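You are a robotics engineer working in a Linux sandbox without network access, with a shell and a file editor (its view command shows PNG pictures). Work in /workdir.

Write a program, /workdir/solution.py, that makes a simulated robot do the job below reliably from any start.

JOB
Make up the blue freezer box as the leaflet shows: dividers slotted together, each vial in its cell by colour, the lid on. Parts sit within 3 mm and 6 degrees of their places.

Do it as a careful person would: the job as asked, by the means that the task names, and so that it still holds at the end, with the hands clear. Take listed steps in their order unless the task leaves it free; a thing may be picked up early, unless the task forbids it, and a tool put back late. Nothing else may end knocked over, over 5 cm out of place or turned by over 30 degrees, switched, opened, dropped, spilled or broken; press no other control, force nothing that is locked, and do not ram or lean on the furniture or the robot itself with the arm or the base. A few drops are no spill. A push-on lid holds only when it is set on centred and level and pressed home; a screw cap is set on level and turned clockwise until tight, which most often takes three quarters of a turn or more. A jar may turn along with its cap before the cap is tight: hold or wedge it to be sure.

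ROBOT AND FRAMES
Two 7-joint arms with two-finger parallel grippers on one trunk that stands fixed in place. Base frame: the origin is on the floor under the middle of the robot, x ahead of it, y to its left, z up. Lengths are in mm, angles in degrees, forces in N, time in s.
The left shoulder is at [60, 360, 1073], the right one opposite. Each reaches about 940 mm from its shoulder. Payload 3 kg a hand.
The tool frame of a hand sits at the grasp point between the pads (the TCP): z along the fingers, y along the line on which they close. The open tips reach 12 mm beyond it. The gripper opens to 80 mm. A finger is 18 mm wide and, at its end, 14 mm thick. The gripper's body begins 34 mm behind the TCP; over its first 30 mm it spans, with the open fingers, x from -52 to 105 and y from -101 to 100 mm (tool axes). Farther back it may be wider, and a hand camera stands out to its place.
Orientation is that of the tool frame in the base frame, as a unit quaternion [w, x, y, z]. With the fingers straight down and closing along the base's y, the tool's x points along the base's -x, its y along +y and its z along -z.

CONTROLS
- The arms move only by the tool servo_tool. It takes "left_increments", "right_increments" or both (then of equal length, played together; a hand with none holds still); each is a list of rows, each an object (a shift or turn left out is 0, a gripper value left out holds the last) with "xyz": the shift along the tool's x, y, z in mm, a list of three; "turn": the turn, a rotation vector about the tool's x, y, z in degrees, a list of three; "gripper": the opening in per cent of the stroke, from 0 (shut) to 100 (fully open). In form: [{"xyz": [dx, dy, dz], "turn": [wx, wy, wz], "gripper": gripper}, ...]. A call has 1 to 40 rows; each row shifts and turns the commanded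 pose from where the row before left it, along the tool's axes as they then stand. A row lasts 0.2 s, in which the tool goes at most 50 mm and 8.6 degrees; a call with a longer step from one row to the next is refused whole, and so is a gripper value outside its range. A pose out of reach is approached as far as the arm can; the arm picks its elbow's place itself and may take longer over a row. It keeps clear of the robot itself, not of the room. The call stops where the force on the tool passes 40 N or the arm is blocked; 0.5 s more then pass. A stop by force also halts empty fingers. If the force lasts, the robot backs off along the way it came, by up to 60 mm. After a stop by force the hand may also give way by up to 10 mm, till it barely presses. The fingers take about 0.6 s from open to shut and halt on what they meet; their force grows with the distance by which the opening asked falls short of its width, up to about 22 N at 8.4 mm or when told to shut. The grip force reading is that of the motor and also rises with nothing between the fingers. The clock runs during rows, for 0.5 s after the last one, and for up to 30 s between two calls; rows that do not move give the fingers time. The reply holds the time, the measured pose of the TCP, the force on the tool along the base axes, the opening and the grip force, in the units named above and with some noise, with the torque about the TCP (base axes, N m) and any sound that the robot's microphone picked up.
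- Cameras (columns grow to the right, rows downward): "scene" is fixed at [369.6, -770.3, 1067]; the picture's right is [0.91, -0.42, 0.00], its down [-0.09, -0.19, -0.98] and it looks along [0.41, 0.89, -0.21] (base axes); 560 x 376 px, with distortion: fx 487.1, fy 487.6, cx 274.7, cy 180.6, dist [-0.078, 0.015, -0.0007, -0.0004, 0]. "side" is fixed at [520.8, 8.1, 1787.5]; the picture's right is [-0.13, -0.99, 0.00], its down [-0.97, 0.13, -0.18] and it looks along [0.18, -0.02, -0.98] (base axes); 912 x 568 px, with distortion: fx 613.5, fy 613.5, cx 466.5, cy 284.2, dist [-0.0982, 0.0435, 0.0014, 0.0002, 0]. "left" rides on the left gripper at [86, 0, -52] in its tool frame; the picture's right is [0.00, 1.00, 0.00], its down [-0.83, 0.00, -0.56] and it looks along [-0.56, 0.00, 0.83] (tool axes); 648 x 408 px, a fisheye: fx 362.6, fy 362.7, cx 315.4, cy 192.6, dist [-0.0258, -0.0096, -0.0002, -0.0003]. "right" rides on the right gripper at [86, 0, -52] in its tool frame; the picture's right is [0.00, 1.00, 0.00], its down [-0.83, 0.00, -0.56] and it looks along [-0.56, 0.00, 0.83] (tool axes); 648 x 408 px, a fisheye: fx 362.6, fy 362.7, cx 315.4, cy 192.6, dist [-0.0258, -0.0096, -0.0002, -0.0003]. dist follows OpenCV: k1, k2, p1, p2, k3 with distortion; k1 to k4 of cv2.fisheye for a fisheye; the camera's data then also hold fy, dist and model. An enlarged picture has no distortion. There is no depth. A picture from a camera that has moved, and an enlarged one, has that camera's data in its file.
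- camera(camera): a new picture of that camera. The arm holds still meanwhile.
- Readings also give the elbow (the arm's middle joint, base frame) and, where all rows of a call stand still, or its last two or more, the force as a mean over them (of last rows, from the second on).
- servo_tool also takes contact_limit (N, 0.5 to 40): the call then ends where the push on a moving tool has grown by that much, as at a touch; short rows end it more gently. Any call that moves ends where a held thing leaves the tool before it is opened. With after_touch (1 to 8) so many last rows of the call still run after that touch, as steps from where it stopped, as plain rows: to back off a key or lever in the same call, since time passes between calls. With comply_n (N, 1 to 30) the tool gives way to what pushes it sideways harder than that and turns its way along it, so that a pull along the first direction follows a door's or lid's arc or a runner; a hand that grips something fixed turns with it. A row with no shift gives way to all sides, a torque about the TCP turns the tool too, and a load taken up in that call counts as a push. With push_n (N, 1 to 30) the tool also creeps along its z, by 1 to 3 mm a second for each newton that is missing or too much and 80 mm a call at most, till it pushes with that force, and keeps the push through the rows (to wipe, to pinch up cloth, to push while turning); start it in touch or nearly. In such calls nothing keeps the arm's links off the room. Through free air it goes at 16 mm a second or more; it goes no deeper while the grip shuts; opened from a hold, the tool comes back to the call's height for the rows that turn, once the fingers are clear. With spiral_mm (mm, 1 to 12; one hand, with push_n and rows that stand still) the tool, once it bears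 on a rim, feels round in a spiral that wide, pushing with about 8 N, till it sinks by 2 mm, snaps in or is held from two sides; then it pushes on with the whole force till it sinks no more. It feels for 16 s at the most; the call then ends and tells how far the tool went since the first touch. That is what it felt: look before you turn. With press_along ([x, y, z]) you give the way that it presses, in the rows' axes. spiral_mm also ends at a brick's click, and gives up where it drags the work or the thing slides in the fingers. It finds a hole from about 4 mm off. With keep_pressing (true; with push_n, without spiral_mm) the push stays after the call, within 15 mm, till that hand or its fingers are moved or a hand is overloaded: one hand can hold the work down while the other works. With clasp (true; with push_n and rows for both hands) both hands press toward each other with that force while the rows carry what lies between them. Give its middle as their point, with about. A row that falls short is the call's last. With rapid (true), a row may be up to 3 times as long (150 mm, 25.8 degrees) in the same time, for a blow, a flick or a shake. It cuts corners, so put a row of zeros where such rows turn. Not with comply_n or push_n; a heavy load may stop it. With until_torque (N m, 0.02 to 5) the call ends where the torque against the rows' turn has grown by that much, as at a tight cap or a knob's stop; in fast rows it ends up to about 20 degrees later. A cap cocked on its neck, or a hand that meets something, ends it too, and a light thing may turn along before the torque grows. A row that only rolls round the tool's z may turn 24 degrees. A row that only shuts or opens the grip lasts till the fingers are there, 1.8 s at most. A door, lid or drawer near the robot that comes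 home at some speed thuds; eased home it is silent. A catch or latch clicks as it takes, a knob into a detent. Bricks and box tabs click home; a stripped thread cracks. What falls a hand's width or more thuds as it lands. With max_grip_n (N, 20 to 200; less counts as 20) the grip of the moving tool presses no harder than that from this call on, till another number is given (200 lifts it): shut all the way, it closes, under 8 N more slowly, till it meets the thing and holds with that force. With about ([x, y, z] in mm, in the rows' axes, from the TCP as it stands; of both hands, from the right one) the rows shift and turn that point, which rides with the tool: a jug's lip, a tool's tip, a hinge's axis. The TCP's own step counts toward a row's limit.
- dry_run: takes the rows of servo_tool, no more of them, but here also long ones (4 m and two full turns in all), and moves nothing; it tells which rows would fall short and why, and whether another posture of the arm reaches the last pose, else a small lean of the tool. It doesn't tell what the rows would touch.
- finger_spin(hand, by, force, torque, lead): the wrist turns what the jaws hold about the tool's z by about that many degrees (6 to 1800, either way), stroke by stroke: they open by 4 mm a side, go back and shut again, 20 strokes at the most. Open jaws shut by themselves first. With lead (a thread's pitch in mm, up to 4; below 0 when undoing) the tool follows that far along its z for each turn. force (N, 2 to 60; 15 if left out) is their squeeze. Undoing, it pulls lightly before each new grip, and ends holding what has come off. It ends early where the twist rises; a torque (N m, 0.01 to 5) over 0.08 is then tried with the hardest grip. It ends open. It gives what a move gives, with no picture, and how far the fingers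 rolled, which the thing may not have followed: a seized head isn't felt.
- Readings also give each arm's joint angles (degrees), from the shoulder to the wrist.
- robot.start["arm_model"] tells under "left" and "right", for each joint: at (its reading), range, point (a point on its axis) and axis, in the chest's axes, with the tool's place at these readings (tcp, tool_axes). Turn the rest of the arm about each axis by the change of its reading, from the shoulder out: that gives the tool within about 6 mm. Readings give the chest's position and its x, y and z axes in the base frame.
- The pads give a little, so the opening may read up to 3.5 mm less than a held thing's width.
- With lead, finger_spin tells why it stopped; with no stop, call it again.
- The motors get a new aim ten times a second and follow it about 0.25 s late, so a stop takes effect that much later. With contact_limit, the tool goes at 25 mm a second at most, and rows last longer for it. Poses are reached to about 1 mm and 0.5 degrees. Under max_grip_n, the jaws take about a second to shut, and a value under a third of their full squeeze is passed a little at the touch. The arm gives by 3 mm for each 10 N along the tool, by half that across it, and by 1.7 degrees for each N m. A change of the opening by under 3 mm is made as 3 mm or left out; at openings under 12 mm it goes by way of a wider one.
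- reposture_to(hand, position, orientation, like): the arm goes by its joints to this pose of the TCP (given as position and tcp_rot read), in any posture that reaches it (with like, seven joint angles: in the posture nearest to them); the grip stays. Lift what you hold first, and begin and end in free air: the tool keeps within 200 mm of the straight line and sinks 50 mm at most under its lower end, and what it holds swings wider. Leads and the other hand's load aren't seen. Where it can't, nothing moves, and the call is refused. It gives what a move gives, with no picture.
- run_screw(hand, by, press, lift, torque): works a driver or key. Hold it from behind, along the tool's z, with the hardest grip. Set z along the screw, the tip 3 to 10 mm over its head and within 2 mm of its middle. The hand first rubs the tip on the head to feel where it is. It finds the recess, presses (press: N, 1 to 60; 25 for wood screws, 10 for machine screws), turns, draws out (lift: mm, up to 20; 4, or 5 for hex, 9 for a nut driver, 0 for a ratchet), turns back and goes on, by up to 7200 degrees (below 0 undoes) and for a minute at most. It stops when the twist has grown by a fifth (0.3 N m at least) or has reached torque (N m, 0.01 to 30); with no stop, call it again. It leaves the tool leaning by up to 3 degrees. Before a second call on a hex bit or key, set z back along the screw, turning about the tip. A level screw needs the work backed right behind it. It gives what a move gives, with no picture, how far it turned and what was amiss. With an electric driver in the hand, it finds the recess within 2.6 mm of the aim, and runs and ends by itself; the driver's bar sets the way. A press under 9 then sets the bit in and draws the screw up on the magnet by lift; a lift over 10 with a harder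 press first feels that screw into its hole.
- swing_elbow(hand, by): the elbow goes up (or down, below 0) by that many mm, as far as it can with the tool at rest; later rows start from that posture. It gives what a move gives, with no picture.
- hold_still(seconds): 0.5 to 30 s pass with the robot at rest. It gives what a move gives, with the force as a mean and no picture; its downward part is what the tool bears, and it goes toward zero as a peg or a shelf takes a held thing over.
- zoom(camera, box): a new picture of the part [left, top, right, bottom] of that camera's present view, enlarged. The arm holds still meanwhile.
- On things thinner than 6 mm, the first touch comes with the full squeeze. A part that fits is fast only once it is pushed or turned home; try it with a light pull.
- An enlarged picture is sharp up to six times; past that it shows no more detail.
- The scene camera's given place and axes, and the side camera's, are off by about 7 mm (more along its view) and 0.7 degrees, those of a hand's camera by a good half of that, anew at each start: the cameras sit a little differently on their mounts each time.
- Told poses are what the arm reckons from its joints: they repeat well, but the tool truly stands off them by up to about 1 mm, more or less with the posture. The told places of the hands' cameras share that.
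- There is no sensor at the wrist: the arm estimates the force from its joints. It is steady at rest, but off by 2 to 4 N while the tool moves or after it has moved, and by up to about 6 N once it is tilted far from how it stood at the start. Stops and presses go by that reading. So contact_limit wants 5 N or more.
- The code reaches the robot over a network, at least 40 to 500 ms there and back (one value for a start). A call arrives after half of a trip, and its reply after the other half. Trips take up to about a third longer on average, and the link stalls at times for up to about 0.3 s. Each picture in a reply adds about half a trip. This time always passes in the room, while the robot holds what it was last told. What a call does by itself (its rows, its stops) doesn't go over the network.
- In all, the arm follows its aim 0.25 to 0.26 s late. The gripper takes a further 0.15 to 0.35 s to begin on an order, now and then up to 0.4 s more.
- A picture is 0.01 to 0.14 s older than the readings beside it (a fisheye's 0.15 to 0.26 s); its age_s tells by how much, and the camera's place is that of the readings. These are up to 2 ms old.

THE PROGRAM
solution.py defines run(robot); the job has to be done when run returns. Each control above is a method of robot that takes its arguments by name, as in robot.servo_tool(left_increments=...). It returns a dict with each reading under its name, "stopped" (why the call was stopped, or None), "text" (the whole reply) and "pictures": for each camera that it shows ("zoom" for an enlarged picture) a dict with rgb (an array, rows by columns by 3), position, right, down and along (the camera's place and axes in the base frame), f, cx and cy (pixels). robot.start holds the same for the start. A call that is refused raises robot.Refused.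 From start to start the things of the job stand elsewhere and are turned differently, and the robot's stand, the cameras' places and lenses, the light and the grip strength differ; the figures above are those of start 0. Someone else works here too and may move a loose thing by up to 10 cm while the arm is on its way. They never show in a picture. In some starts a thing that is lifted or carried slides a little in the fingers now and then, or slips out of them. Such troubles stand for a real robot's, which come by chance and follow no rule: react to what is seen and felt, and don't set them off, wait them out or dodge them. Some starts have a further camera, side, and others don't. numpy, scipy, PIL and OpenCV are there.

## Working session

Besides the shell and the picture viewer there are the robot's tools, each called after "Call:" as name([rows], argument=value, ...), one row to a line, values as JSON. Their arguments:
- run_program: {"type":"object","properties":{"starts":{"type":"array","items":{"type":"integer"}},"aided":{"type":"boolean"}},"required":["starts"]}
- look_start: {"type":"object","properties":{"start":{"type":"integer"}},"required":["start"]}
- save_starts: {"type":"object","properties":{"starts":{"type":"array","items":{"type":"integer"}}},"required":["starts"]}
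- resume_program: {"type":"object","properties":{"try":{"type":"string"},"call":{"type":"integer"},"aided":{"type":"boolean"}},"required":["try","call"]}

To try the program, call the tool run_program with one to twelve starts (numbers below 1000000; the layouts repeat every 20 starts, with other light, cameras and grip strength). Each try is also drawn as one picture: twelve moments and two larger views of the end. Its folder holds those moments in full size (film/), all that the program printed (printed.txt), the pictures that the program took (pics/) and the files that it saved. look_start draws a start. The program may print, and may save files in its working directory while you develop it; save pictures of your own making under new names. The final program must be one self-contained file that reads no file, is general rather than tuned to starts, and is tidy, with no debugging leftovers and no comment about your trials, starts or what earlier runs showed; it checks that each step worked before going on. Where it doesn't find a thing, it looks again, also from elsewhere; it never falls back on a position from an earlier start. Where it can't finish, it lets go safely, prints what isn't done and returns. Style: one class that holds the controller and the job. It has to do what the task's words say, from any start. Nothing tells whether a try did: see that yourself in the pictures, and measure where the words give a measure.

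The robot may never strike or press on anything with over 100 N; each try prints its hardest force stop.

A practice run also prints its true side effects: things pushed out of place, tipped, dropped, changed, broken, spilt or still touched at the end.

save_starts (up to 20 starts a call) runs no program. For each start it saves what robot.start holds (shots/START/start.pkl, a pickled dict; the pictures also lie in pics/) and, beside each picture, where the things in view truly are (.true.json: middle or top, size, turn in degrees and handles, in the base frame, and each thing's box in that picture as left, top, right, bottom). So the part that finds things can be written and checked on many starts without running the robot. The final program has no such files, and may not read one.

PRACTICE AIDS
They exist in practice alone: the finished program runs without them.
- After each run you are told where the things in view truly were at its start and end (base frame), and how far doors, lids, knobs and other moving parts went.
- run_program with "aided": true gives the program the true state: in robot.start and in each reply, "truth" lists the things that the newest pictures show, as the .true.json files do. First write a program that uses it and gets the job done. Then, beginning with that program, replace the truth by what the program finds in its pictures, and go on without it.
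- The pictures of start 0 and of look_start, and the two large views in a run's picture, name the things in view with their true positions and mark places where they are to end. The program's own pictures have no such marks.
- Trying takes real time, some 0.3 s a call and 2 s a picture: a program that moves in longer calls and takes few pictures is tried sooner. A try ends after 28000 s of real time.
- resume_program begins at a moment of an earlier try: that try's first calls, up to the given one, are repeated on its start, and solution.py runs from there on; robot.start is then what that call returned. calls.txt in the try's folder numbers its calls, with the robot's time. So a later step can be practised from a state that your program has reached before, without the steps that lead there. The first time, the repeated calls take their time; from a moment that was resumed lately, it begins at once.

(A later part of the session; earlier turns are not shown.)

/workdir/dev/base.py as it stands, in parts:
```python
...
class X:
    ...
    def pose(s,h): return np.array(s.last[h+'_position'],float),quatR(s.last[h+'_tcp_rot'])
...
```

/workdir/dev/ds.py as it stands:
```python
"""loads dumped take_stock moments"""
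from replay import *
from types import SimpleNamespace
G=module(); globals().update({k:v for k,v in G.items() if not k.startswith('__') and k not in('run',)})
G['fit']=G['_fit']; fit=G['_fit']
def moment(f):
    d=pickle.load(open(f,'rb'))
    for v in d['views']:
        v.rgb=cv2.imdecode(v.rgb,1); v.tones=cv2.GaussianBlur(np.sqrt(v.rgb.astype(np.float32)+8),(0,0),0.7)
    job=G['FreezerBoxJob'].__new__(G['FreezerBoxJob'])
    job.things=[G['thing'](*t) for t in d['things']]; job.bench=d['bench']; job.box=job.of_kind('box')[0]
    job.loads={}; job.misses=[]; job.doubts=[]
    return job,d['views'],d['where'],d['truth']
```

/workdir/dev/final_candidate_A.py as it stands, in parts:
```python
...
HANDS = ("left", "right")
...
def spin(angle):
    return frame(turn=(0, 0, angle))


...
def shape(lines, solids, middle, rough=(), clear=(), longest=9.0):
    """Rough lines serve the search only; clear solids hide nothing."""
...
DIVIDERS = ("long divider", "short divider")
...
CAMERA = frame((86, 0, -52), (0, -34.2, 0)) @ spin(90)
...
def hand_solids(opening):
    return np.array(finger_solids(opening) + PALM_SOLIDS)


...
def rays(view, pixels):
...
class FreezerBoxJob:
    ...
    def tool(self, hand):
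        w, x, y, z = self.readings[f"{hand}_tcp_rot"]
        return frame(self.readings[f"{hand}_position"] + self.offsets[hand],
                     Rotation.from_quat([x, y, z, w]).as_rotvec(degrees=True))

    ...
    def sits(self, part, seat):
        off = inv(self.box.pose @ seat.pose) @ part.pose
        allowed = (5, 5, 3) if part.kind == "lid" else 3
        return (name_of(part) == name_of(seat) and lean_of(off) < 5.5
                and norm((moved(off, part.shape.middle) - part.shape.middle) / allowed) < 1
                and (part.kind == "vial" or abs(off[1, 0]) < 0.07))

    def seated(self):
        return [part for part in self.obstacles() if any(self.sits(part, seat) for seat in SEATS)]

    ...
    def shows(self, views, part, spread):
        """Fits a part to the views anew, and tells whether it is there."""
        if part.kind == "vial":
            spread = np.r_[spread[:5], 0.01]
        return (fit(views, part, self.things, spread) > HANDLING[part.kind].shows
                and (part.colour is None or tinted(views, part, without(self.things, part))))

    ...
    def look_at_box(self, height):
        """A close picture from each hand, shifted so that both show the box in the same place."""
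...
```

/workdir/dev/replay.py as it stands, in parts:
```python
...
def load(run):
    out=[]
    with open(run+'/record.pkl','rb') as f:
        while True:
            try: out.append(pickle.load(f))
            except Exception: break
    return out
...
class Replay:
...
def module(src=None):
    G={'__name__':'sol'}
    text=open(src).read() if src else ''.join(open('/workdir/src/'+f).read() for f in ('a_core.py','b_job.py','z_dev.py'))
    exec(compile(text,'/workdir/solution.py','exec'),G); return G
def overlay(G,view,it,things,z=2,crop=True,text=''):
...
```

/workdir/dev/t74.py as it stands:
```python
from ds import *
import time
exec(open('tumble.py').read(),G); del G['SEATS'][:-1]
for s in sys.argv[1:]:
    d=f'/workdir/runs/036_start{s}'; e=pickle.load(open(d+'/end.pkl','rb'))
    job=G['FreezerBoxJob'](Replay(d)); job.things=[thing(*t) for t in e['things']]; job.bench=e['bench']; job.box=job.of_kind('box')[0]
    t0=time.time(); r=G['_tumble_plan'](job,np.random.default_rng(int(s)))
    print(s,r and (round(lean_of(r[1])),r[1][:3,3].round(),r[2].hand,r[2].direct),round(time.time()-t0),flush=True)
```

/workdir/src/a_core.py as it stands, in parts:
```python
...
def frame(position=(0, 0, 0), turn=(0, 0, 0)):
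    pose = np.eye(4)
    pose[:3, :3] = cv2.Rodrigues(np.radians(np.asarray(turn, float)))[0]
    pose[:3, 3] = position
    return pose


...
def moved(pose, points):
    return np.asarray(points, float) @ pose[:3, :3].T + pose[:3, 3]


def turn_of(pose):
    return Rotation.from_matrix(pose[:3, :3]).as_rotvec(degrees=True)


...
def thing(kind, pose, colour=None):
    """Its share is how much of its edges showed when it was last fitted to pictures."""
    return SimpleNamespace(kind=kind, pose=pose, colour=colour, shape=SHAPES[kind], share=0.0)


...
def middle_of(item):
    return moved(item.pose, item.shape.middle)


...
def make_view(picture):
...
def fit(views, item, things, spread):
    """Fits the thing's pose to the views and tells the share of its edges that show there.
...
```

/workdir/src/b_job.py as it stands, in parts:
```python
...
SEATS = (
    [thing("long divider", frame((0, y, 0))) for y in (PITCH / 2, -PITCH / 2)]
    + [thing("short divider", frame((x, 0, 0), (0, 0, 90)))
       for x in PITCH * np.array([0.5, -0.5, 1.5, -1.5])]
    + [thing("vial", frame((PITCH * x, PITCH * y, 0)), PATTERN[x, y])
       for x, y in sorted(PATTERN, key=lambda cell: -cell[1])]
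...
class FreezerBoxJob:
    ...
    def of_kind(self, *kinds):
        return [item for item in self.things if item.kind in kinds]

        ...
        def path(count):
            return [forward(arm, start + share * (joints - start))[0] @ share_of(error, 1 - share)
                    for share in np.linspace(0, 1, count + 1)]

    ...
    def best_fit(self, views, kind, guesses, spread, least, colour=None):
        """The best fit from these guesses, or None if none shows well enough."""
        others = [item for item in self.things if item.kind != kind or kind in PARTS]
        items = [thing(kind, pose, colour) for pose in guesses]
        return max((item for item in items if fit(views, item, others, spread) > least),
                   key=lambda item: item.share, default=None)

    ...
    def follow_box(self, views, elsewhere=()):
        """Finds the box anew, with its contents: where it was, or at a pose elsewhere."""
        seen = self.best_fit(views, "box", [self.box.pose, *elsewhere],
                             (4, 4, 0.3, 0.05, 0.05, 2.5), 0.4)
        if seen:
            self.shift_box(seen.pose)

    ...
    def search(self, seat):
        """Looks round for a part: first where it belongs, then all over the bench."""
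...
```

View /tmp/a.png

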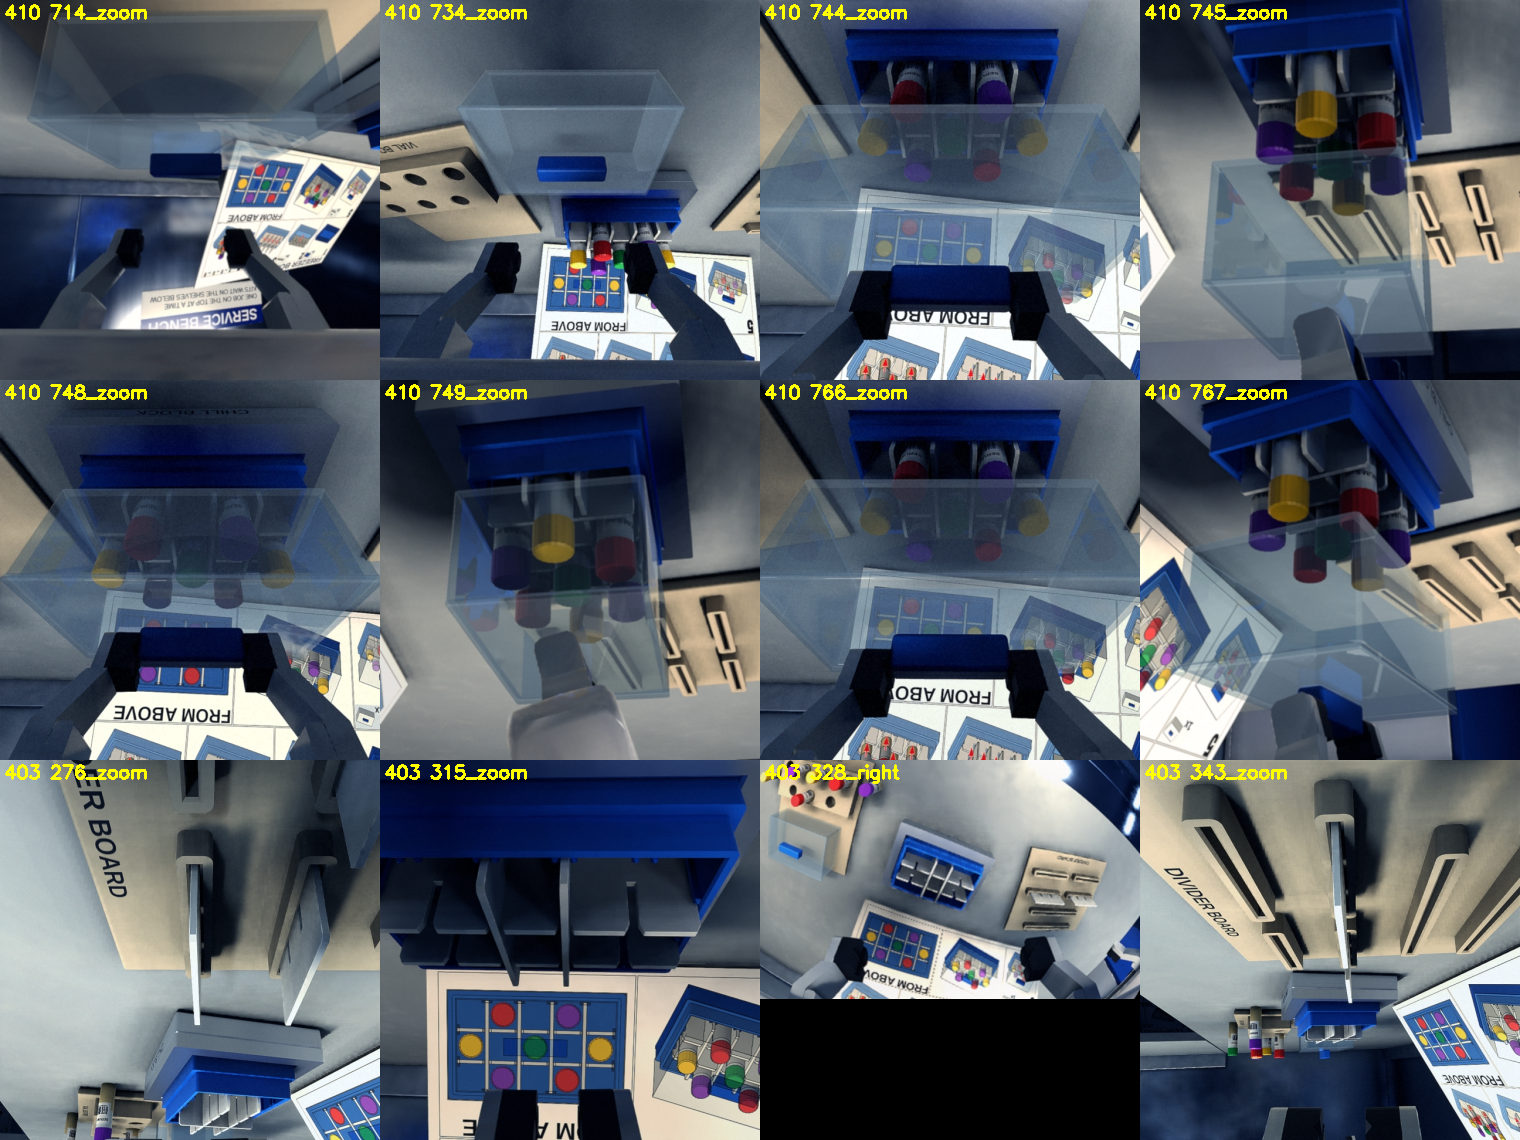

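```bash
cd /workdir && python3 - <<'E'
import glob,cv2,numpy as np
def tile(s,n,S=520):
    im=cv2.imread(f'runs/038_start{s}/pics/{n}.png'); h,w=im.shape[:2]
    k=S/max(h,w); im=cv2.resize(im,None,fx=k,fy=k,interpolation=cv2.INTER_AREA)
    out=np.zeros((S,S,3),np.uint8); out[:im.shape[0],:im.shape[1]]=im[:S,:S]
    out=(255*(out/255.)**0.75).astype(np.uint8)
    cv2.putText(out,f'{s} {n}',(4,18),0,0.6,(0,255,255),2); return out
t=[tile(403,n) for n in '292_zoom 306_zoom 315_zoom 293_zoom 307_zoom 354_zoom'.split()]
cv2.imwrite('/tmp/a.png',np.vstack([np.hstack(t[i:i+3]) for i in range(0,6,3)]))
E
sed -n '250,286p' runs/038_start403/calls.txt | tr '\n' ';'; cat src/z_dev.py; cat dev/replay.py | head -40
```

```text
250 490.8 s servo_tool;251 492.2 s hold_still;252 492.6 s zoom;253 493.3 s zoom;254 495.4 s servo_tool;255 496.8 s servo_tool;256 498.0 s servo_tool;257 499.5 s servo_tool;258 500.8 s servo_tool;259 502.2 s servo_tool;260 504.1 s servo_tool;261 505.4 s servo_tool;262 507.2 s servo_tool;263 509.0 s servo_tool;264 510.4 s hold_still;265 510.8 s zoom;266 511.5 s zoom;267 516.4 s servo_tool;268 518.2 s servo_tool;269 522.0 s reposture_to;270 524.1 s servo_tool;271 528.5 s reposture_to;272 530.4 s servo_tool;273 531.8 s hold_still;274 532.1 s zoom;275 533.7 s servo_tool;276 536.2 s servo_tool;277 538.1 s servo_tool;278 539.8 s servo_tool;279 540.9 s servo_tool;280 543.0 s servo_tool;281 547.2 s reposture_to;282 548.6 s hold_still;283 549.0 s camera;284 552.3 s reposture_to;285 553.7 s hold_still;286 554.1 s camera;

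# ================================================================ development harness
import pickle as _pickle, time as _time, traceback as _tb, sys as _sys
np.set_printoptions(precision=2, suppress=True, linewidth=200)
_fit = fit
_LOG = SimpleNamespace(dump=None, truth=[], calls=0, hook=None, t0=_time.time())


def fit(views, item, things, spread):
    before = item.pose
    q = _fit(views, item, things, spread)
    d = inv(before) @ item.pose
    caller = _sys._getframe(1)
    while caller.f_code.co_name in ("shows", "best_fit", "<listcomp>", "<genexpr>"):
        caller = caller.f_back
    print(f"   [{_LOG.calls}] fit {caller.f_code.co_name} {item.colour or ''} {item.kind} n={len(views)} q={q:.2f}",
          "at", item.pose[:3, 3], f"yaw {yaw_of(item.pose):.1f} lean {lean_of(item.pose):.1f}",
          "d", moved(d, item.shape.middle) - item.shape.middle, turn_of(d))
    if _LOG.hook:
        _LOG.hook(views, item, things, q, caller.f_code.co_name)
    return q


class _Recorder:
    def __init__(self, robot):
        self._robot, self.start, self.Refused = robot, robot.start, robot.Refused
        self._file = None if type(robot).__name__ == "Replay" else open("record.pkl", "wb")
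        self._save("start", {}, robot.start)

    def _save(self, name, arguments, reply):
        if self._file:
            slim = dict(reply)
            slim["pictures"] = {k: {**p, "rgb": cv2.imencode(".png", p["rgb"], [16, 1])[1] if name == "start" else None}
                                for k, p in reply.get("pictures", {}).items()}
            _pickle.dump((name, arguments, slim), self._file)
            self._file.flush()

    def __getattr__(self, name):
        def call(**arguments):
            try:
                reply = getattr(self._robot, name)(**arguments)
            except self.Refused as error:
                print(f"   [{_LOG.calls}] REFUSED {name}: {error}")
                self._save("refused", arguments, {"text": str(error)})
                raise
            _LOG.calls += 1
            if name in ("camera", "zoom") and reply.get("truth"):
                _LOG.truth = (_LOG.truth + [reply["truth"]])[-4:]
            self._save(name, arguments, reply)
            if name not in ("camera", "zoom", "hold_still"):
                hand = arguments.get("hand") or ("left" if "left_increments" in arguments else "right")
                extra = {k: v for k, v in arguments.items() if k in ("contact_limit", "push_n", "max_grip_n")}
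                sound = [reply["heard"]] if reply.get("heard") else []
                print(f"   [{_LOG.calls}] t={reply.get('time')} {name[:5]} {hand}", reply[hand + "_position"], "w", reply[hand + "_grip_width"],
                      "F", reply[hand + "_wrist_force"], extra or "", reply["stopped"] or "", *sound)
            return reply
        return call


def run(robot):
    import contextlib
    job = FreezerBoxJob(_Recorder(robot))
    _LOG.job = job
    stock = job.take_stock

    def take_stock(views, place):
        if len(job.of_kind("lid", "vial")) and (_LOG.dump or type(robot).__name__ != "Replay"):
            slim = [SimpleNamespace(**{**vars(v), "tones": None, "rgb": cv2.imencode(".png", v.rgb)[1]}) for v in views]
            truth = list({(t["name"], tuple(t["centre"])): t for ts in _LOG.truth for t in ts}.values())
            _pickle.dump(dict(views=slim, truth=truth, bench=job.bench, where=place, things=[(t.kind, t.pose, t.colour) for t in job.things]),
                         open(f"{_LOG.dump or '.'}/stock{_LOG.calls}.pkl", "wb"))
        stock(views, place)
        seen = {(t["name"], tuple(t["centre"])): t for ts in _LOG.truth for t in ts}
        for (name, centre), t in seen.items():
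            kind = next((k for k in PARTS if k in name and "board" not in name), None)
            if kind:
                height = {"vial": 31, "lid": 33}.get(kind, 20)
                off = min([norm(moved(p.pose, (0, 0, height)) - centre) for p in job.of_kind(kind)] + [999])
                if off > 3.5 and norm(np.array(centre)[:2] - place[:2]) < 200:
                    print(f"   [{_LOG.calls}] UNKNOWN {name} at {centre} tilt {t.get('tilt')} off {off:.0f}")

    job.take_stock = take_stock
    live = type(robot).__name__ != "Replay"
    with (open("log.txt", "w", buffering=1) if live else contextlib.nullcontext(_sys.stdout)) as out:
        with contextlib.redirect_stdout(out):
            try:
                _main(job)
            except Exception:
                _tb.print_exc(file=_sys.stdout)
            if live:
                _pickle.dump(dict(things=[(t.kind, t.pose, t.colour) for t in job.things], bench=job.bench), open("end.pkl", "wb"))
            print("real", round(_time.time() - _LOG.t0), "cpu", round(_time.process_time()), "sim", job.readings.get("time"))
    if live:
        lines = [l.strip() for l in open("log.txt") if not l.startswith("   [") and not l.startswith(" ")]
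        print("\n".join(lines)[-400:])


def _main(job):
    job.run()
"""python3 dev/replay.py RUN [first last [filter]] : replays a run's record through src/, drawing fits between those calls"""
import sys,pickle,glob,os,numpy as np,cv2
sys.path.insert(0,'/workdir/dev')
def load(run):
    out=[]
    with open(run+'/record.pkl','rb') as f:
        while True:
            try: out.append(pickle.load(f))
            except Exception: break
    return out
class Done(BaseException): pass
class Replay:
    replay=True
    class Refused(Exception): pass
    def __init__(s,run,last=10**9):
        s.rec=load(run); s.start=s.rec[0][2]; s.i=0; s.last=last; s.n=0
        for p in s.start['pictures'].values(): p['rgb']=cv2.imdecode(p['rgb'],1)
        s.pics=[f for f in sorted(glob.glob(run+'/pics/*.png'),key=lambda f:int(os.path.basename(f).split('_')[0])) if not os.path.basename(f).startswith('000')]
    def __getattr__(s,name):
        def call(**a):
            s.i+=1
            if s.i>=len(s.rec) or s.n>=s.last: raise Done()
            n,b,r=s.rec[s.i]
            if n=='refused': raise s.Refused(r['text'])
            if n!=name: print('DIVERGED at',s.i,name,'recorded',n); raise Done()
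            s.n+=1
            for p in r['pictures'].values(): p['rgb']=cv2.imread(s.pics.pop(0))[...,::-1].copy()
            return r
        return call
def module(src=None):
    G={'__name__':'sol'}
    text=open(src).read() if src else ''.join(open('/workdir/src/'+f).read() for f in ('a_core.py','b_job.py','z_dev.py'))
    exec(compile(text,'/workdir/solution.py','exec'),G); return G
def overlay(G,view,it,things,z=2,crop=True,text=''):
    im=(255*(view.rgb/255.)**0.7).astype(np.uint8)[...,::-1].copy()
    m=G['match'](view,it,[o for o in things if o is not it],2)
    P=G['project'](view,G['moved'](it.pose,it.shape.corners))
    lo=np.maximum(P.min(0)-30,0).astype(int); hi=np.minimum(P.max(0)+30,view.size).astype(int)
    if not crop or (hi-lo).min()<20: lo=np.zeros(2,int); hi=view.size
    z=480/(hi-lo).max()
```

View /tmp/a.png

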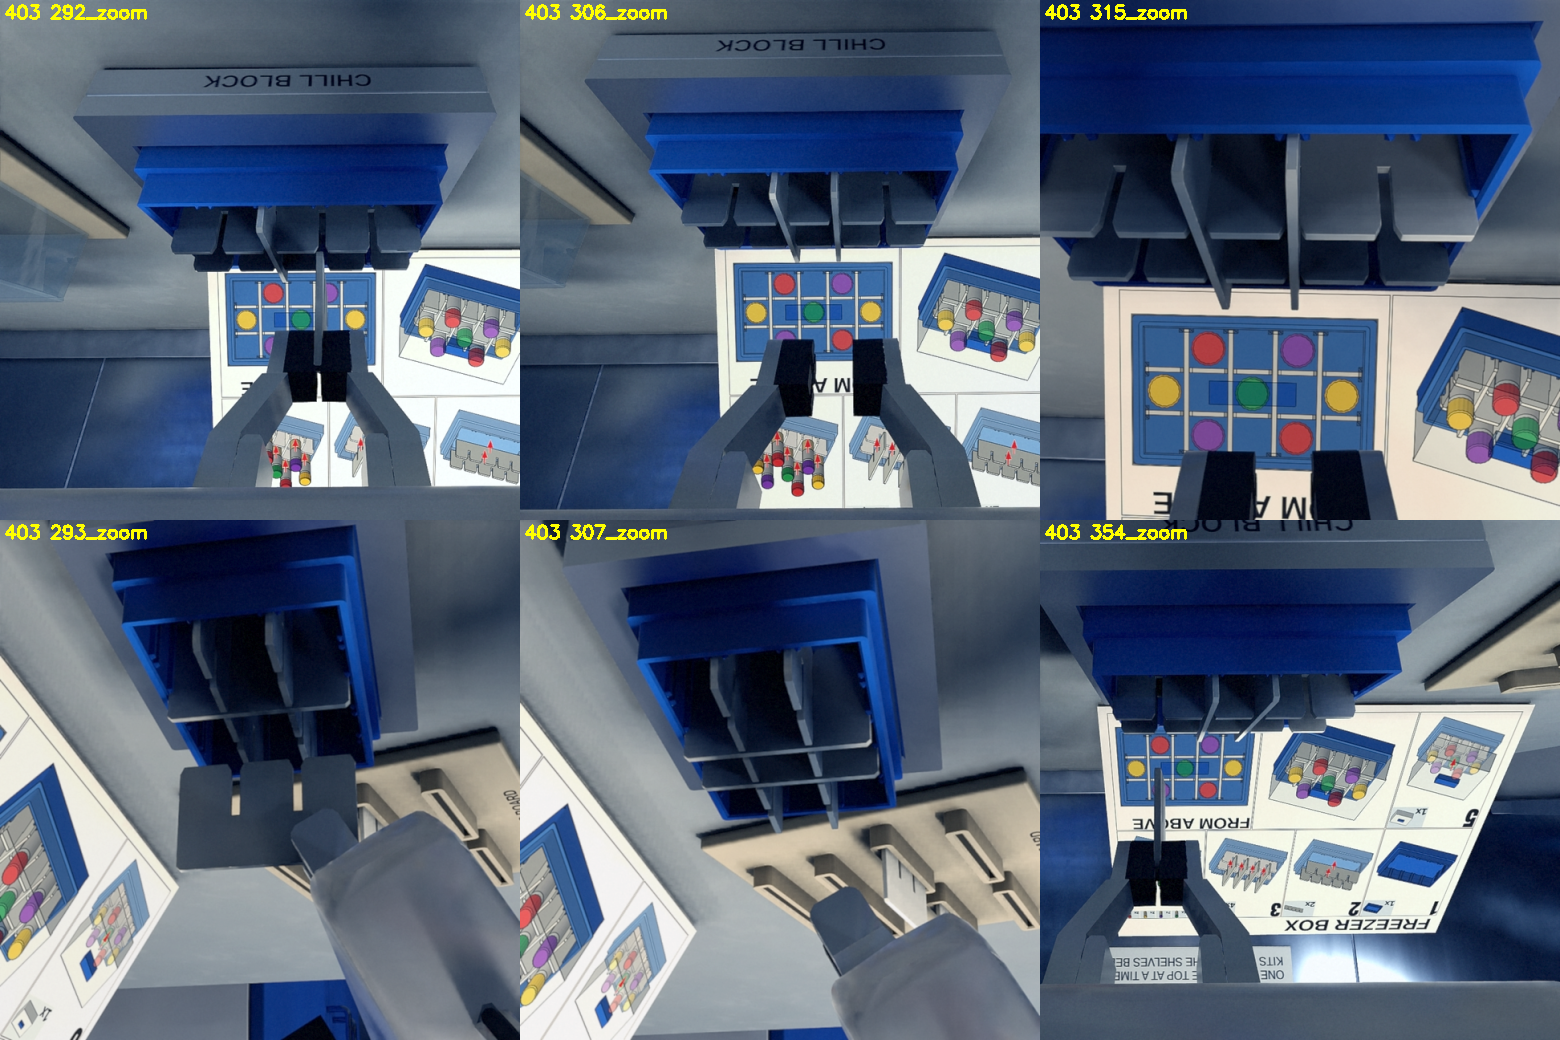

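```bash
cd /workdir && cat runs/038_start403/pics/306_zoom.json; echo; cat > dev/t70.py <<'E'
import sys,json,cv2,numpy as np
sys.path.insert(0,'/workdir/dev')
G={'__name__':'s'}
exec(open('/workdir/src/a_core.py').read()+open('/workdir/src/b_job.py').read(),G); globals().update({k:v for k,v in G.items() if k!='__name__'})
np.set_printoptions(precision=2,suppress=True)
from replay import overlay
def view(run,n):
    d=json.load(open(f'{run}/pics/{n}.json')); d['rgb']=cv2.imread(f'{run}/pics/{n}.png')[...,::-1].copy()
    return make_view(d)
run='runs/038_start403'
vs=[view(run,n) for n in ('306_zoom','307_zoom')]
box=thing('box',frame((818.3,-50,762),(0,0,-90)))
done=[thing(s.kind,box.pose@s.pose) for s in SEATS[:4]]
for v in vs:
    b=thing('box',box.pose); fit([v],b,done,(10,10,10,1,1,2)); q=fit([v],b,done,(1.2,1.2,1.2,.3,.3,.3)); print(q,b.pose[:3,3])
    v.pose=box.pose@inv(b.pose)@v.pose
tiles=[]
for sp in ((2,2,8,3,4,2),(1,1,1,1.5,1,1)):
    p=done[3]; p.pose=box.pose@SEATS[3].pose
    q=fit(vs,p,[box]+done,sp); off=inv(box.pose@SEATS[3].pose)@p.pose
    print(sp,q,moved(off,p.shape.middle)-p.shape.middle,turn_of(off))
    tiles.append(np.hstack([cv2.resize(overlay(G,v,p,[box]+done),(480,480)) for v in vs]))
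cv2.imwrite('/tmp/a.png',np.vstack(tiles))
E
python3 dev/t70.py
grep -h "fit set_in" runs/03[0-7]*/log.txt | python3 -c "
import sys,re
n=0
for l in sys.stdin:
    n+=1
    m=re.search(r'q=([\d.]+).* d \[(.*?)\] \[(.*?)\]',l); d=[float(x) for x in m[2].split()]
    if sum(x*x for x in d)**.5>2.5: print(l.strip()[:170])
print(n)" | tail -30
```

```text
{"position": [694.8, -39.2, 867.3], "right": [-0.0011, 1.0, 0.0031], "down": [0.445, -0.0022, 0.8956], "along": [0.8956, 0.0024, -0.445], "f": 397.9, "cx": 408.8, "cy": 300.5, "age_s": 0.177}
0.856344888993118 [824.59 -55.68 759.91]
0.833861868056796 [818.61 -47.55 764.13]
(2, 2, 8, 3, 4, 2) 0.9217070961882352 [ 0.04  0.18 -0.04] [ 0.36 -0.12 -0.21]
(1, 1, 1, 1.5, 1, 1) 0.9186933606177695 [ 0.03  0.14 -0.04] [ 0.1  -0.07 -0.17]
[755] fit set_in purple vial n=2 q=0.45 at [745.07 171.25 765.48] yaw 179.6 lean 1.1 d [-1.58  0.08  2.31] [ 0.04 -1.15  0.  ]
[560] fit set_in blue lid n=2 q=0.58 at [719.8   98.45 778.  ] yaw -89.8 lean 0.2 d [ 2.6   1.84 -1.05] [ 0.17  0.02 -0.03]
557
```

```bash
cd /workdir && cat >> dev/t70.py <<'E'
for n in ('276_zoom','292_zoom','306_zoom','315_zoom'):
    v=view(run,n); tool=v.told@inv(CAMERA)
    print(n,'tool',tool[:3,3],'z',tool[:3,2],'ray',rays(v,v.size/2),'cam',v.told[:3,3],v.size)
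v=view(run,'315_zoom')
b=thing('box',box.pose); fit([v],b,done,(10,10,10,1,1,2)); print(fit([v],b,done,(1.2,1.2,1.2,.3,.3,.3)),b.pose[:3,3])
v.pose=box.pose@inv(b.pose)@v.pose
r=rays(v,v.size/2); c=v.pose[:3,3]
for x in (808,818,828): print(c+r*(x-c[0])/r[0])
for n in ('292_zoom','306_zoom'):
    v=view(run,n); b=thing('box',box.pose); fit([v],b,done,(10,10,10,1,1,2)); print(n,fit([v],b,done,(1.2,1.2,1.2,.3,.3,.3)),b.pose[:3,3])
E
python3 dev/t70.py | tail -10
```

```text
276_zoom tool [741.42 159.12 859.6 ] z [ 0.13 -0.48 -0.87] ray [ 0.18 -0.8  -0.58] cam [713.7 255.7 861.6] [648 648]
292_zoom tool [795.27 -38.68 849.14] z [ 0.5   0.   -0.87] ray [ 0.9  -0.24 -0.36] cam [694.8 -38.8 851.4] [648 648]
306_zoom tool [795.25 -39.08 864.18] z [ 0.49  0.   -0.87] ray [ 0.9  -0.21 -0.38] cam [694.8 -39.2 867.3] [648 648]
315_zoom tool [815.92 -37.25 861.52] z [ 0.5  -0.05 -0.87] ray [ 0.86 -0.02 -0.51] cam [715.5 -33.8 863.5] [648 648]
0.8718891934675976 [814.36 -49.37 765.36]
[808.   -36.17 807.24]
[818.   -36.3  801.17]
[828.   -36.42 795.1 ]
292_zoom 0.8941775631145785 [824.45 -55.24 760.06]
306_zoom 0.856344888993118 [824.59 -55.68 759.91]
```

```bash
cd /workdir && cat > dev/t71.py <<'E'
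exec(open('/workdir/dev/t70.py').read().split('tiles=[]')[0])
rng=np.random.default_rng(1)
hands=[(v.pose@inv(CAMERA),hand_solids(o)) for v,o in zip(vs,(13,80))]
base=[v.pose for v in vs]
bad=0
for k in range(40):
    for v,b in zip(vs,base): v.hands=hands; v.pose=frame(rng.normal(0,.35,3))@b
    p=done[3]; p.pose=box.pose@SEATS[3].pose@spin(180*(k%2))
    st=p.pose
    q=fit(vs,p,[box]+done,(2,2,8,3,4,2)); off=inv(st)@p.pose
    d=moved(off,p.shape.middle)-p.shape.middle
    if norm(d)>2 or q<0.75: print(k,round(q,2),d,turn_of(off)); bad+=1
print('bad',bad)
E
python3 dev/t71.py
```

```text
0.856344888993118 [824.59 -55.68 759.91]
0.833861868056796 [818.61 -47.55 764.13]
bad 0
```

```bash
cd /workdir && cat > dev/t71.py <<'E'
exec(open('/workdir/dev/t70.py').read().split('tiles=[]')[0])
rng=np.random.default_rng(1)
hands=[(v.pose@inv(CAMERA),hand_solids(o)) for v,o in zip(vs,(13,80))]
base=[v.pose for v in vs]
bad=0
for k in range(40):
    for v,b in zip(vs,base): v.hands=hands; v.pose=frame(rng.normal(0,.8,3))@b@frame(turn=rng.normal(0,.1,3))
    job=FreezerBoxJob.__new__(FreezerBoxJob); job.loads={}; job.doubts=[]; job.bench=740
    job.box=thing('box',box.pose); job.things=[job.box]+[thing(s.kind,box.pose@s.pose@spin(180*rng.integers(2))) for s in SEATS[:4]]
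    job.look=lambda hand,*a: vs[HANDS.index(hand)]
    p=job.things[-1]
    ok=job.shows(job.look_at_box(45),p,(2,2,8,3,4,2))
    off=inv(job.box.pose@SEATS[3].pose)@p.pose
    d=moved(off,p.shape.middle)-p.shape.middle
    if norm(d)>2 or p.share<0.75: print(k,round(p.share,2),d,turn_of(off),job.box.pose[:3,3]); bad+=1
print('bad',bad)
E
python3 dev/t71.py; grep -h "fit set_in.*divider" runs/03[0-7]*/log.txt | grep -o "q=[0-9.]*" | sort | uniq -c | head -12
```

```text
0.856344888993118 [824.59 -55.68 759.91]
0.833861868056796 [818.61 -47.55 764.13]
3 0.9 [-0.1  -2.17  1.18] [ -0.28   0.85 179.64] [818.54 -47.79 761.79]
19 0.75 [ 0.59  1.15 -1.59] [ -0.15   0.08 179.85] [818.25 -55.01 762.09]
26 0.9 [-0.87 -3.02  1.95] [  0.02  -1.95 179.87] [817.13 -45.99 762.12]
37 0.93 [-0.27 -3.07  1.89] [  -0.15    1.4  -179.96] [819.71 -46.19 762.26]
bad 4
      1 q=0.77
      2 q=0.79
      1 q=0.80
      1 q=0.81
      1 q=0.83
      7 q=0.84
     13 q=0.85
     15 q=0.86
     15 q=0.87
     15 q=0.88
     16 q=0.89
     33 q=0.90
```

```bash
cd /workdir && cat runs/03[3-5]*/log.txt | python3 -c "
import sys,re,numpy as np
F=[];S=[];prev=None
L=list(sys.stdin)
for i,l in enumerate(L):
    m=re.search(r'fit (\w+)\s+box n=(\d) q=([\d.]+).* d \[(.*?)\] \[(.*?)\]',l)
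    if not m: continue
    d=np.array([float(x) for x in m[4].split()])
    if m[1]=='follow_box' and m[2]=='2': F.append((float(m[3]),np.linalg.norm(d)))
    if m[1]=='look_at_box': S.append((float(m[3]),np.linalg.norm(d)))
F=np.array(F);S=np.array(S)
for A in (F,S): print(len(A),'share pct',np.percentile(A[:,0],[0.1,1,5,50]).round(2),'move pct',np.percentile(A[:,1],[50,90,99,99.9]).round(2))
"; cat runs/03[3-5]*/log.txt | grep -B1 -A3 "fit follow_box.*n=2" | python3 -c "
import sys,re,numpy as np
L=list(sys.stdin);k=0
for i,l in enumerate(L):
    m=re.search(r'fit follow_box\s+box n=(\d) q=([\d.]+).* d \[(.*?)\] \[(.*?)\]',l)
    if m and np.linalg.norm([float(x) for x in m[3].split()])>2.2 and k<8:
        k+=1; print(''.join(x[3:135]+'\n' for x in L[i:i+4]))
"
```

```text
1411 share pct [0.16 0.24 0.55 0.71] move pct [0.32 1.43 3.2  6.36]
2822 share pct [0.08 0.21 0.61 0.82] move pct [0.59 1.47 2.22 2.65]
[211] fit follow_box  box n=2 q=0.18 at [780.97 -23.37 762.12] yaw -74.0 lean 0.0 d [ 2.2  -0.99  0.01] [0.   0.   1.14]

[211] fit look_at_box  box n=1 q=0.19 at [780.93 -20.99 761.79] yaw -75.2 lean 0.0 d [-0.12 -0.43 -0.32] [ 0.  0. -0.]

[211] fit look_at_box  box n=1 q=0.17 at [781.09 -20.72 762.04] yaw -75.1 lean 0.0 d [-0.34 -0.2  -0.07] [-0.   -0.01  0.02]

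ing again: the box is not where it was.


[467] fit follow_box  box n=2 q=0.62 at [767.33   1.07 762.49] yaw -90.0 lean 0.0 d [-1.28 -2.3   0.27] [-0.   -0.01  0.  ]

[467] fit look_at_box  box n=1 q=0.86 at [767.38   0.86 762.25] yaw -90.0 lean 0.0 d [ 0.21  0.05 -0.24] [-0.01  0.   -0.04]

[467] fit look_at_box  box n=1 q=0.85 at [768.34   1.49 762.31] yaw -90.0 lean 0.0 d [-0.42  1.01 -0.18] [-0.01 -0.   -0.04]

[467] fit measure_load yellow vial n=2 q=0.85 at [766.38  46.18 845.38] yaw -30.1 lean 1.8 d [-0.98  0.19  1.08] [-0.19  1.61 -0.  ]

[184] fit follow_box  box n=2 q=0.22 at [705.52  73.28 763.93] yaw -84.1 lean 0.0 d [-0.78 -2.73  0.01] [ 0.   -0.   -1.52]

[184] fit look_at_box  box n=1 q=0.21 at [708.17  73.09 763.87] yaw -82.6 lean 0.0 d [-0.25 -0.13 -0.05] [-0.    0.    0.01]

[184] fit look_at_box  box n=1 q=0.20 at [708.5   72.7  763.98] yaw -82.6 lean 0.0 d [0.18 0.14 0.07] [0.01 0.   0.01]

ing again: the box is not where it was.


[240] fit follow_box  box n=2 q=0.14 at [683.66  49.67 763.88] yaw -101.0 lean 0.0 d [ 2.83 -1.91 -0.02] [ 0.    0.   -2.54]

[240] fit look_at_box  box n=1 q=0.12 at [685.95  52.08 763.76] yaw -98.5 lean 0.0 d [ 0.1  -0.   -0.14] [-0. -0.  0.]

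[240] fit look_at_box  box n=1 q=0.16 at [685.81  51.54 763.08] yaw -98.5 lean 0.0 d [ 0.67 -0.06 -0.82] [-0.    0.01 -0.  ]

ing again: the box is not where it was.


[294] fit follow_box  box n=2 q=0.20 at [694.85  43.39 763.76] yaw -102.1 lean 0.0 d [0.13 3.24 0.02] [ 0.    0.   -1.41]

[294] fit look_at_box  box n=1 q=0.17 at [692.1   43.86 763.92] yaw -100.7 lean 0.0 d [0.17 0.45 0.19] [-0.    0.   -0.02]

[294] fit look_at_box  box n=1 q=0.16 at [691.47  44.22 763.58] yaw -100.7 lean 0.0 d [-0.07 -0.24 -0.16] [-0.    0.   -0.01]

ing again: the box is not where it was.


[316] fit follow_box  box n=2 q=0.19 at [695.94  44.08 763.74] yaw -101.5 lean 0.0 d [-0.75  4.18  0.01] [ 0.    0.   -0.82]

[316] fit look_at_box  box n=1 q=0.17 at [692.19  43.61 764.06] yaw -100.7 lean 0.0 d [0.41 0.58 0.33] [-0.    0.   -0.03]

[316] fit look_at_box  box n=1 q=0.16 at [691.45  44.2  763.55] yaw -100.7 lean 0.0 d [-0.04 -0.26 -0.19] [-0.   -0.    0.01]

ing again: the box is not where it was.


[530] fit follow_box  box n=2 q=0.76 at [716.06 101.87 764.33] yaw -90.0 lean 0.0 d [-2.22 -0.17  0.12] [0.   0.   0.03]

[530] fit look_at_box  box n=1 q=0.87 at [716.16 101.77 764.24] yaw -90.0 lean 0.0 d [ 0.1   0.1  -0.09] [0.01 0.   0.01]

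[530] fit look_at_box  box n=1 q=0.80 at [716.35  99.85 763.23] yaw -90.0 lean 0.0 d [ 2.03  0.29 -1.1 ] [-0.    0.01 -0.01]

[530] fit set_in yellow vial n=2 q=0.63 at [717.8   56.59 763.22] yaw 30.0 lean 1.2 d [ 0.51 -0.34 -1.12] [-0.8 -0.9 -0. ]


[549] fit follow_box  box n=2 q=0.81 at [717.29  99.6  764.2 ] yaw -90.2 lean 0.0 d [ 2.27  1.23 -0.13] [-0.    0.01 -0.16]

[549] fit look_at_box  box n=1 q=0.82 at [717.22  99.75 763.97] yaw -90.1 lean 0.0 d [-0.15 -0.07 -0.23] [-0.   -0.    0.05]

[549] fit look_at_box  box n=1 q=0.86 at [717.64  99.78 763.92] yaw -90.2 lean 0.0 d [-0.18  0.36 -0.28] [-0.01  0.   -0.01]

[549] fit measure_load purple vial n=2 q=0.69 at [691.6  123.42 848.96] yaw -0.2 lean 0.5 d [-1.91 -0.16  2.47] [-0.18  0.11 -0.  ]
```

```bash
cd /workdir && ls -d runs/035* | tr '\n' ' '; ls /tmp/src_035; sed -n 40,80p dev/replay.py; cat > dev/t72.py <<'E'
"""collects look_at_box picture pairs from replays"""
import sys,pickle,io,contextlib,cv2,numpy as np
sys.path.insert(0,'/workdir/dev')
from replay import *
from types import SimpleNamespace
for run in sys.argv[1:]:
    G=module(run+'/solution.py'); J=G['FreezerBoxJob']; old=J.look_at_box; out=[]
    def lab(self,height):
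        look=self.look; got=[]
        def l(*a):
            v=look(*a); got.append({**vars(v),'tones':None,'rgb':cv2.imencode('.png',v.rgb)[1]}); return v
        self.look=l
        things=[(t.kind,t.pose,t.colour,any(t is x.part for x in self.loads.values())) for t in self.things]
        try: return old(self,height)
        finally:
            del self.look; out.append(dict(views=got,things=things,height=height))
    J.look_at_box=lab
    with contextlib.redirect_stdout(io.StringIO()):
        try: G['run'](Replay(run))
        except Done: pass
    pickle.dump(out,open('/tmp/pairs_'+run.split('start')[-1]+'.pkl','wb')); print(run,len(out),flush=True)
E
```

```text
runs/035_start362 runs/035_start363 runs/035_start365 runs/035_start366 runs/035_start367 runs/035_start370 runs/035_start371 runs/035_start373 runs/035_start376 runs/035_start377 runs/035_start378 runs/035_start379 a_core.py
b_job.py
z_dev.py
    z=480/(hi-lo).max()
    im=cv2.resize(im[lo[1]:hi[1],lo[0]:hi[0]],None,fx=z,fy=z,interpolation=cv2.INTER_CUBIC)
    if m is not None:
        e=G['moved'](it.pose,m.edges); a=(G['project'](view,e[:,0]*.75+e[:,1]*.25)-lo+.5)*z-.5; b=(G['project'](view,e[:,0]*.25+e[:,1]*.75)-lo+.5)*z-.5
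        for i in range(len(a)):
            ok=m.strength[i]>0.3 and abs(m.offset[i])<1
            cv2.line(im,tuple((a[i]*16).astype(int)),tuple((b[i]*16).astype(int)),(0,255,0) if ok else (255,0,255),1,cv2.LINE_AA,4)
    cv2.putText(im,text,(3,14),0,.45,(0,255,255),1,cv2.LINE_AA)
    return im
if __name__=='__main__':
    from mont import mont
    import re,io,contextlib
    run=glob.glob('/workdir/runs/'+sys.argv[1]+'*')[0]
    first,last=(int(sys.argv[2]),int(sys.argv[3])) if len(sys.argv)>3 else (0,10**9)
    pat=sys.argv[4] if len(sys.argv)>4 else '.'
    G=module(run+'/solution.py' if os.environ.get('OLD') else None); ims=[]
    def hook(views,item,things,q,caller):
        n=G['_LOG'].calls
        if first<=n<=last and re.search(pat,caller+' '+item.kind) and len(ims)<36:
            for v in views: ims.append(overlay(G,v,item,things,crop=not os.environ.get('FULL'),text=f'{n} {caller} {item.kind} {q:.2f}'))
    G['_LOG'].hook=hook
    buf=io.StringIO()
    try:
        with contextlib.redirect_stdout(buf): G['run'](Replay(run,last))
    except Done: pass
    on=first==0
    for l in buf.getvalue().split('\n'):
        m=re.match(r'\s+\[(\d+)\]',l)
        if m: on=int(m.group(1))>=first
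        if on and not os.environ.get('QUIET') or 'DIVERGED' in l: print(l)
    if ims:
        c=int(os.environ.get('COLS',4)); mont(ims[:c*8],c,'/tmp/m.png')
```

```bash
cd /workdir && export OMP_NUM_THREADS=1 OPENBLAS_NUM_THREADS=1 && (timeout 560 python3 dev/t72.py runs/035_start363 runs/035_start378 runs/035_start362 & timeout 560 python3 dev/t72.py runs/035_start370 runs/035_start371 runs/035_start367; wait) 2>&1 | tail
```

```text
runs/035_start370 46
runs/035_start363 46
runs/035_start378 45
runs/035_start371 45
runs/035_start362 44
runs/035_start367 42
```

```bash
cd /workdir && cat > dev/t73.py <<'E'
import sys,pickle,cv2,numpy as np,time
G={'__name__':'s'}
exec(open('/workdir/src/a_core.py').read()+open('/workdir/src/b_job.py').read(),G); globals().update({k:v for k,v in G.items() if k!='__name__'})
np.set_printoptions(precision=2,suppress=True)
rng=np.random.default_rng(1)
def setup(r):
    job=FreezerBoxJob.__new__(FreezerBoxJob); job.loads={}; job.doubts=[]; job.bench=740
    job.things=[thing(k,p,c) for k,p,c,h in r['things']]; job.box=job.of_kind('box')[0]
    for t,(k,p,c,h) in zip(job.things,r['things']):
        if h: job.loads['left']=SimpleNamespace(part=t)
    return job
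def A(job,views):
    job.follow_box(views)
    return [job.best_fit([v],'box',[job.box.pose],(1.2,1.2,1.2,.12,.12,.25),0.35) for v in views]
def B(job,views):
    before=job.box.pose; job.follow_box(views)
    return [job.best_fit([v],'box',[before,job.box.pose],(1.2,1.2,1.2,.12,.12,.25),0.35) for v in views]
def C(job,views):
    job.follow_box(views)
    return [job.best_fit([v],'box',[job.box.pose],(2.5,2.5,1.5,.12,.12,.25),0.35) for v in views]
def D(job,views):
    before=job.box.pose; job.follow_box(views)
    return [job.best_fit([v],'box',[before,job.box.pose],(2,2,1.5,.12,.12,.25),0.35) for v in views]
res={f.__name__:[] for f in (A,B,C,D)}
for name in sys.argv[2:]:
  for n,r in enumerate(pickle.load(open(f'/tmp/pairs_{name}.pkl','rb'))[::2]):
    views=[SimpleNamespace(**v) for v in r['views']]
    for v in views:
        v.rgb=cv2.imdecode(v.rgb,1); v.tones=cv2.GaussianBlur(np.sqrt(v.rgb.astype(np.float32)+8),(0,0),0.7)
    job=setup(r); base=[v.pose for v in views]
    ref=[job.best_fit([v],'box',[job.box.pose@frame(s) for s in ((0,0,0),(2,0,0),(-2,0,0),(0,2,0),(0,-2,0))],(1.2,1.2,1.2,.12,.12,.25),0) for v in views]
    ref=[job.best_fit([v],'box',[s.pose],(1.2,1.2,1.2,.12,.12,.25),0) for v,s in zip(views,ref)]
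    shifts=[rng.normal(0,float(sys.argv[1]),3)*(1,1,.7) for v in views]
    for f in (A,B,C,D):
        for v,b,s in zip(views,base,shifts): v.pose=frame(s)@b
        job=setup(r); t=time.time(); out=f(job,views); t=time.time()-t
        for seen,R,s in zip(out,ref,shifts):
            res[f.__name__].append((norm(middle_of(seen)-s-middle_of(R)) if seen else 9,(seen.share if seen else 0)-R.share,t))
for k,v in res.items():
    v=np.array(v); print(k,len(v),'err pct',np.percentile(v[:,0],[50,90,99]),'>1.2:',(v[:,0]>1.2).sum(),'>2:',(v[:,0]>2).sum(),'share loss>0.1:',(v[:,1]<-0.1).sum(),'t',v[:,2].mean().round(2))
E
export OMP_NUM_THREADS=1 OPENBLAS_NUM_THREADS=1; (timeout 570 python3 dev/t73.py 0.8 363 370 378 371 362 367 > /tmp/o1 & timeout 570 python3 dev/t73.py 0.01 363 370 378 371 362 367 > /tmp/o2; wait); cat /tmp/o1 /tmp/o2
```

```text
A 270 err pct [0.28 2.18 3.86] >1.2: 52 >2: 31 share loss>0.1: 14 t 0.49
B 270 err pct [0.23 1.33 3.35] >1.2: 36 >2: 14 share loss>0.1: 3 t 0.72
C 270 err pct [0.14 1.13 3.74] >1.2: 24 >2: 11 share loss>0.1: 2 t 0.48
D 270 err pct [0.14 0.88 3.28] >1.2: 15 >2: 8 share loss>0.1: 2 t 0.72
A 270 err pct [0.2  1.26 2.47] >1.2: 32 >2: 10 share loss>0.1: 2 t 0.49
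B 270 err pct [0.16 1.06 2.53] >1.2: 24 >2: 7 share loss>0.1: 2 t 0.72
C 270 err pct [0.11 0.73 2.58] >1.2: 12 >2: 8 share loss>0.1: 2 t 0.49
D 270 err pct [0.11 0.77 2.63] >1.2: 11 >2: 7 share loss>0.1: 3 t 0.72
```

```bash
cd /workdir && python3 - <<'E'
s=open('dev/t73.py').read().split("res={f.__name__")[0]
s+='''
res={f.__name__:[] for f in (A,C,D)}
for name in sys.argv[2:]:
  for n,r in enumerate(pickle.load(open(f'/tmp/pairs_{name}.pkl','rb'))):
    job=setup(r); seated=[p for p in job.seated() if p.kind in DIVIDERS or p.kind=='vial']
    if not seated or r['height']!=45 or any(p.kind=='lid' for p in job.seated()): continue
    views=[SimpleNamespace(**v) for v in r['views']]
    for v in views:
        v.rgb=cv2.imdecode(v.rgb,1); v.tones=cv2.GaussianBlur(np.sqrt(v.rgb.astype(np.float32)+8),(0,0),0.7)
    base=[v.pose for v in views]
    for rep in range(2):
      shifts=[rng.normal(0,float(sys.argv[1]),3)*(1,1,.7) for v in views]
      for f in (A,C,D):
        for v,b,s in zip(views,base,shifts): v.pose=frame(s)@b
        job=setup(r); order=[(max(i for i,s in enumerate(SEATS) if job.sits(p,s)),p) for p in job.seated()]
        k,p=max(order,key=lambda x:x[0])
        out=f(job,views)
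        for v,seen in zip(views,out):
            if seen: v.pose=job.box.pose@inv(seen.pose)@v.pose
        st=p.pose; ok=job.shows(views,p,(2,2,8,3,4,2)); off=inv(st)@p.pose
        res[f.__name__].append((p.kind=='vial',norm(moved(off,p.shape.middle)-p.shape.middle),p.share,ok and job.sits(p,SEATS[k])))
for k,v in res.items():
    v=np.array(v,float)
    for vial in (0,1):
        w=v[v[:,0]==vial]; print(k,'vial' if vial else 'div ',len(w),'off pct',np.percentile(w[:,1],[50,90,99]),'share',np.percentile(w[:,2],[1,10,50]),'not seated',(w[:,3]==0).sum())
'''
open('dev/t74.py','w').write(s)
E
export OMP_NUM_THREADS=1 OPENBLAS_NUM_THREADS=1; (timeout 570 python3 dev/t74.py 0.9 363 370 378 371 362 367 > /tmp/o1 & timeout 570 python3 dev/t74.py 0.2 363 370 378 371 362 367 > /tmp/o2; wait); cat /tmp/o1 /tmp/o2
```

```text
A div  72 off pct [0.44 1.13 1.92] share [0.77 0.84 0.89] not seated 0
A vial 84 off pct [0.86 1.79 5.34] share [0.54 0.59 0.68] not seated 5
C div  72 off pct [0.36 0.78 1.51] share [0.79 0.84 0.89] not seated 0
C vial 84 off pct [0.78 1.33 2.72] share [0.59 0.64 0.69] not seated 1
D div  72 off pct [0.4  0.77 1.51] share [0.78 0.83 0.89] not seated 0
D vial 84 off pct [0.78 1.19 2.08] share [0.59 0.64 0.69] not seated 0
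A div  72 off pct [0.37 0.78 1.54] share [0.78 0.84 0.89] not seated 0
A vial 84 off pct [0.77 1.18 2.07] share [0.58 0.64 0.68] not seated 0
C div  72 off pct [0.4  0.76 1.55] share [0.78 0.84 0.89] not seated 0
C vial 84 off pct [0.76 1.14 2.6 ] share [0.59 0.65 0.69] not seated 0
D div  72 off pct [0.39 0.77 1.46] share [0.77 0.84 0.89] not seated 0
D vial 84 off pct [0.75 1.12 2.59] share [0.58 0.65 0.68] not seated 0
```

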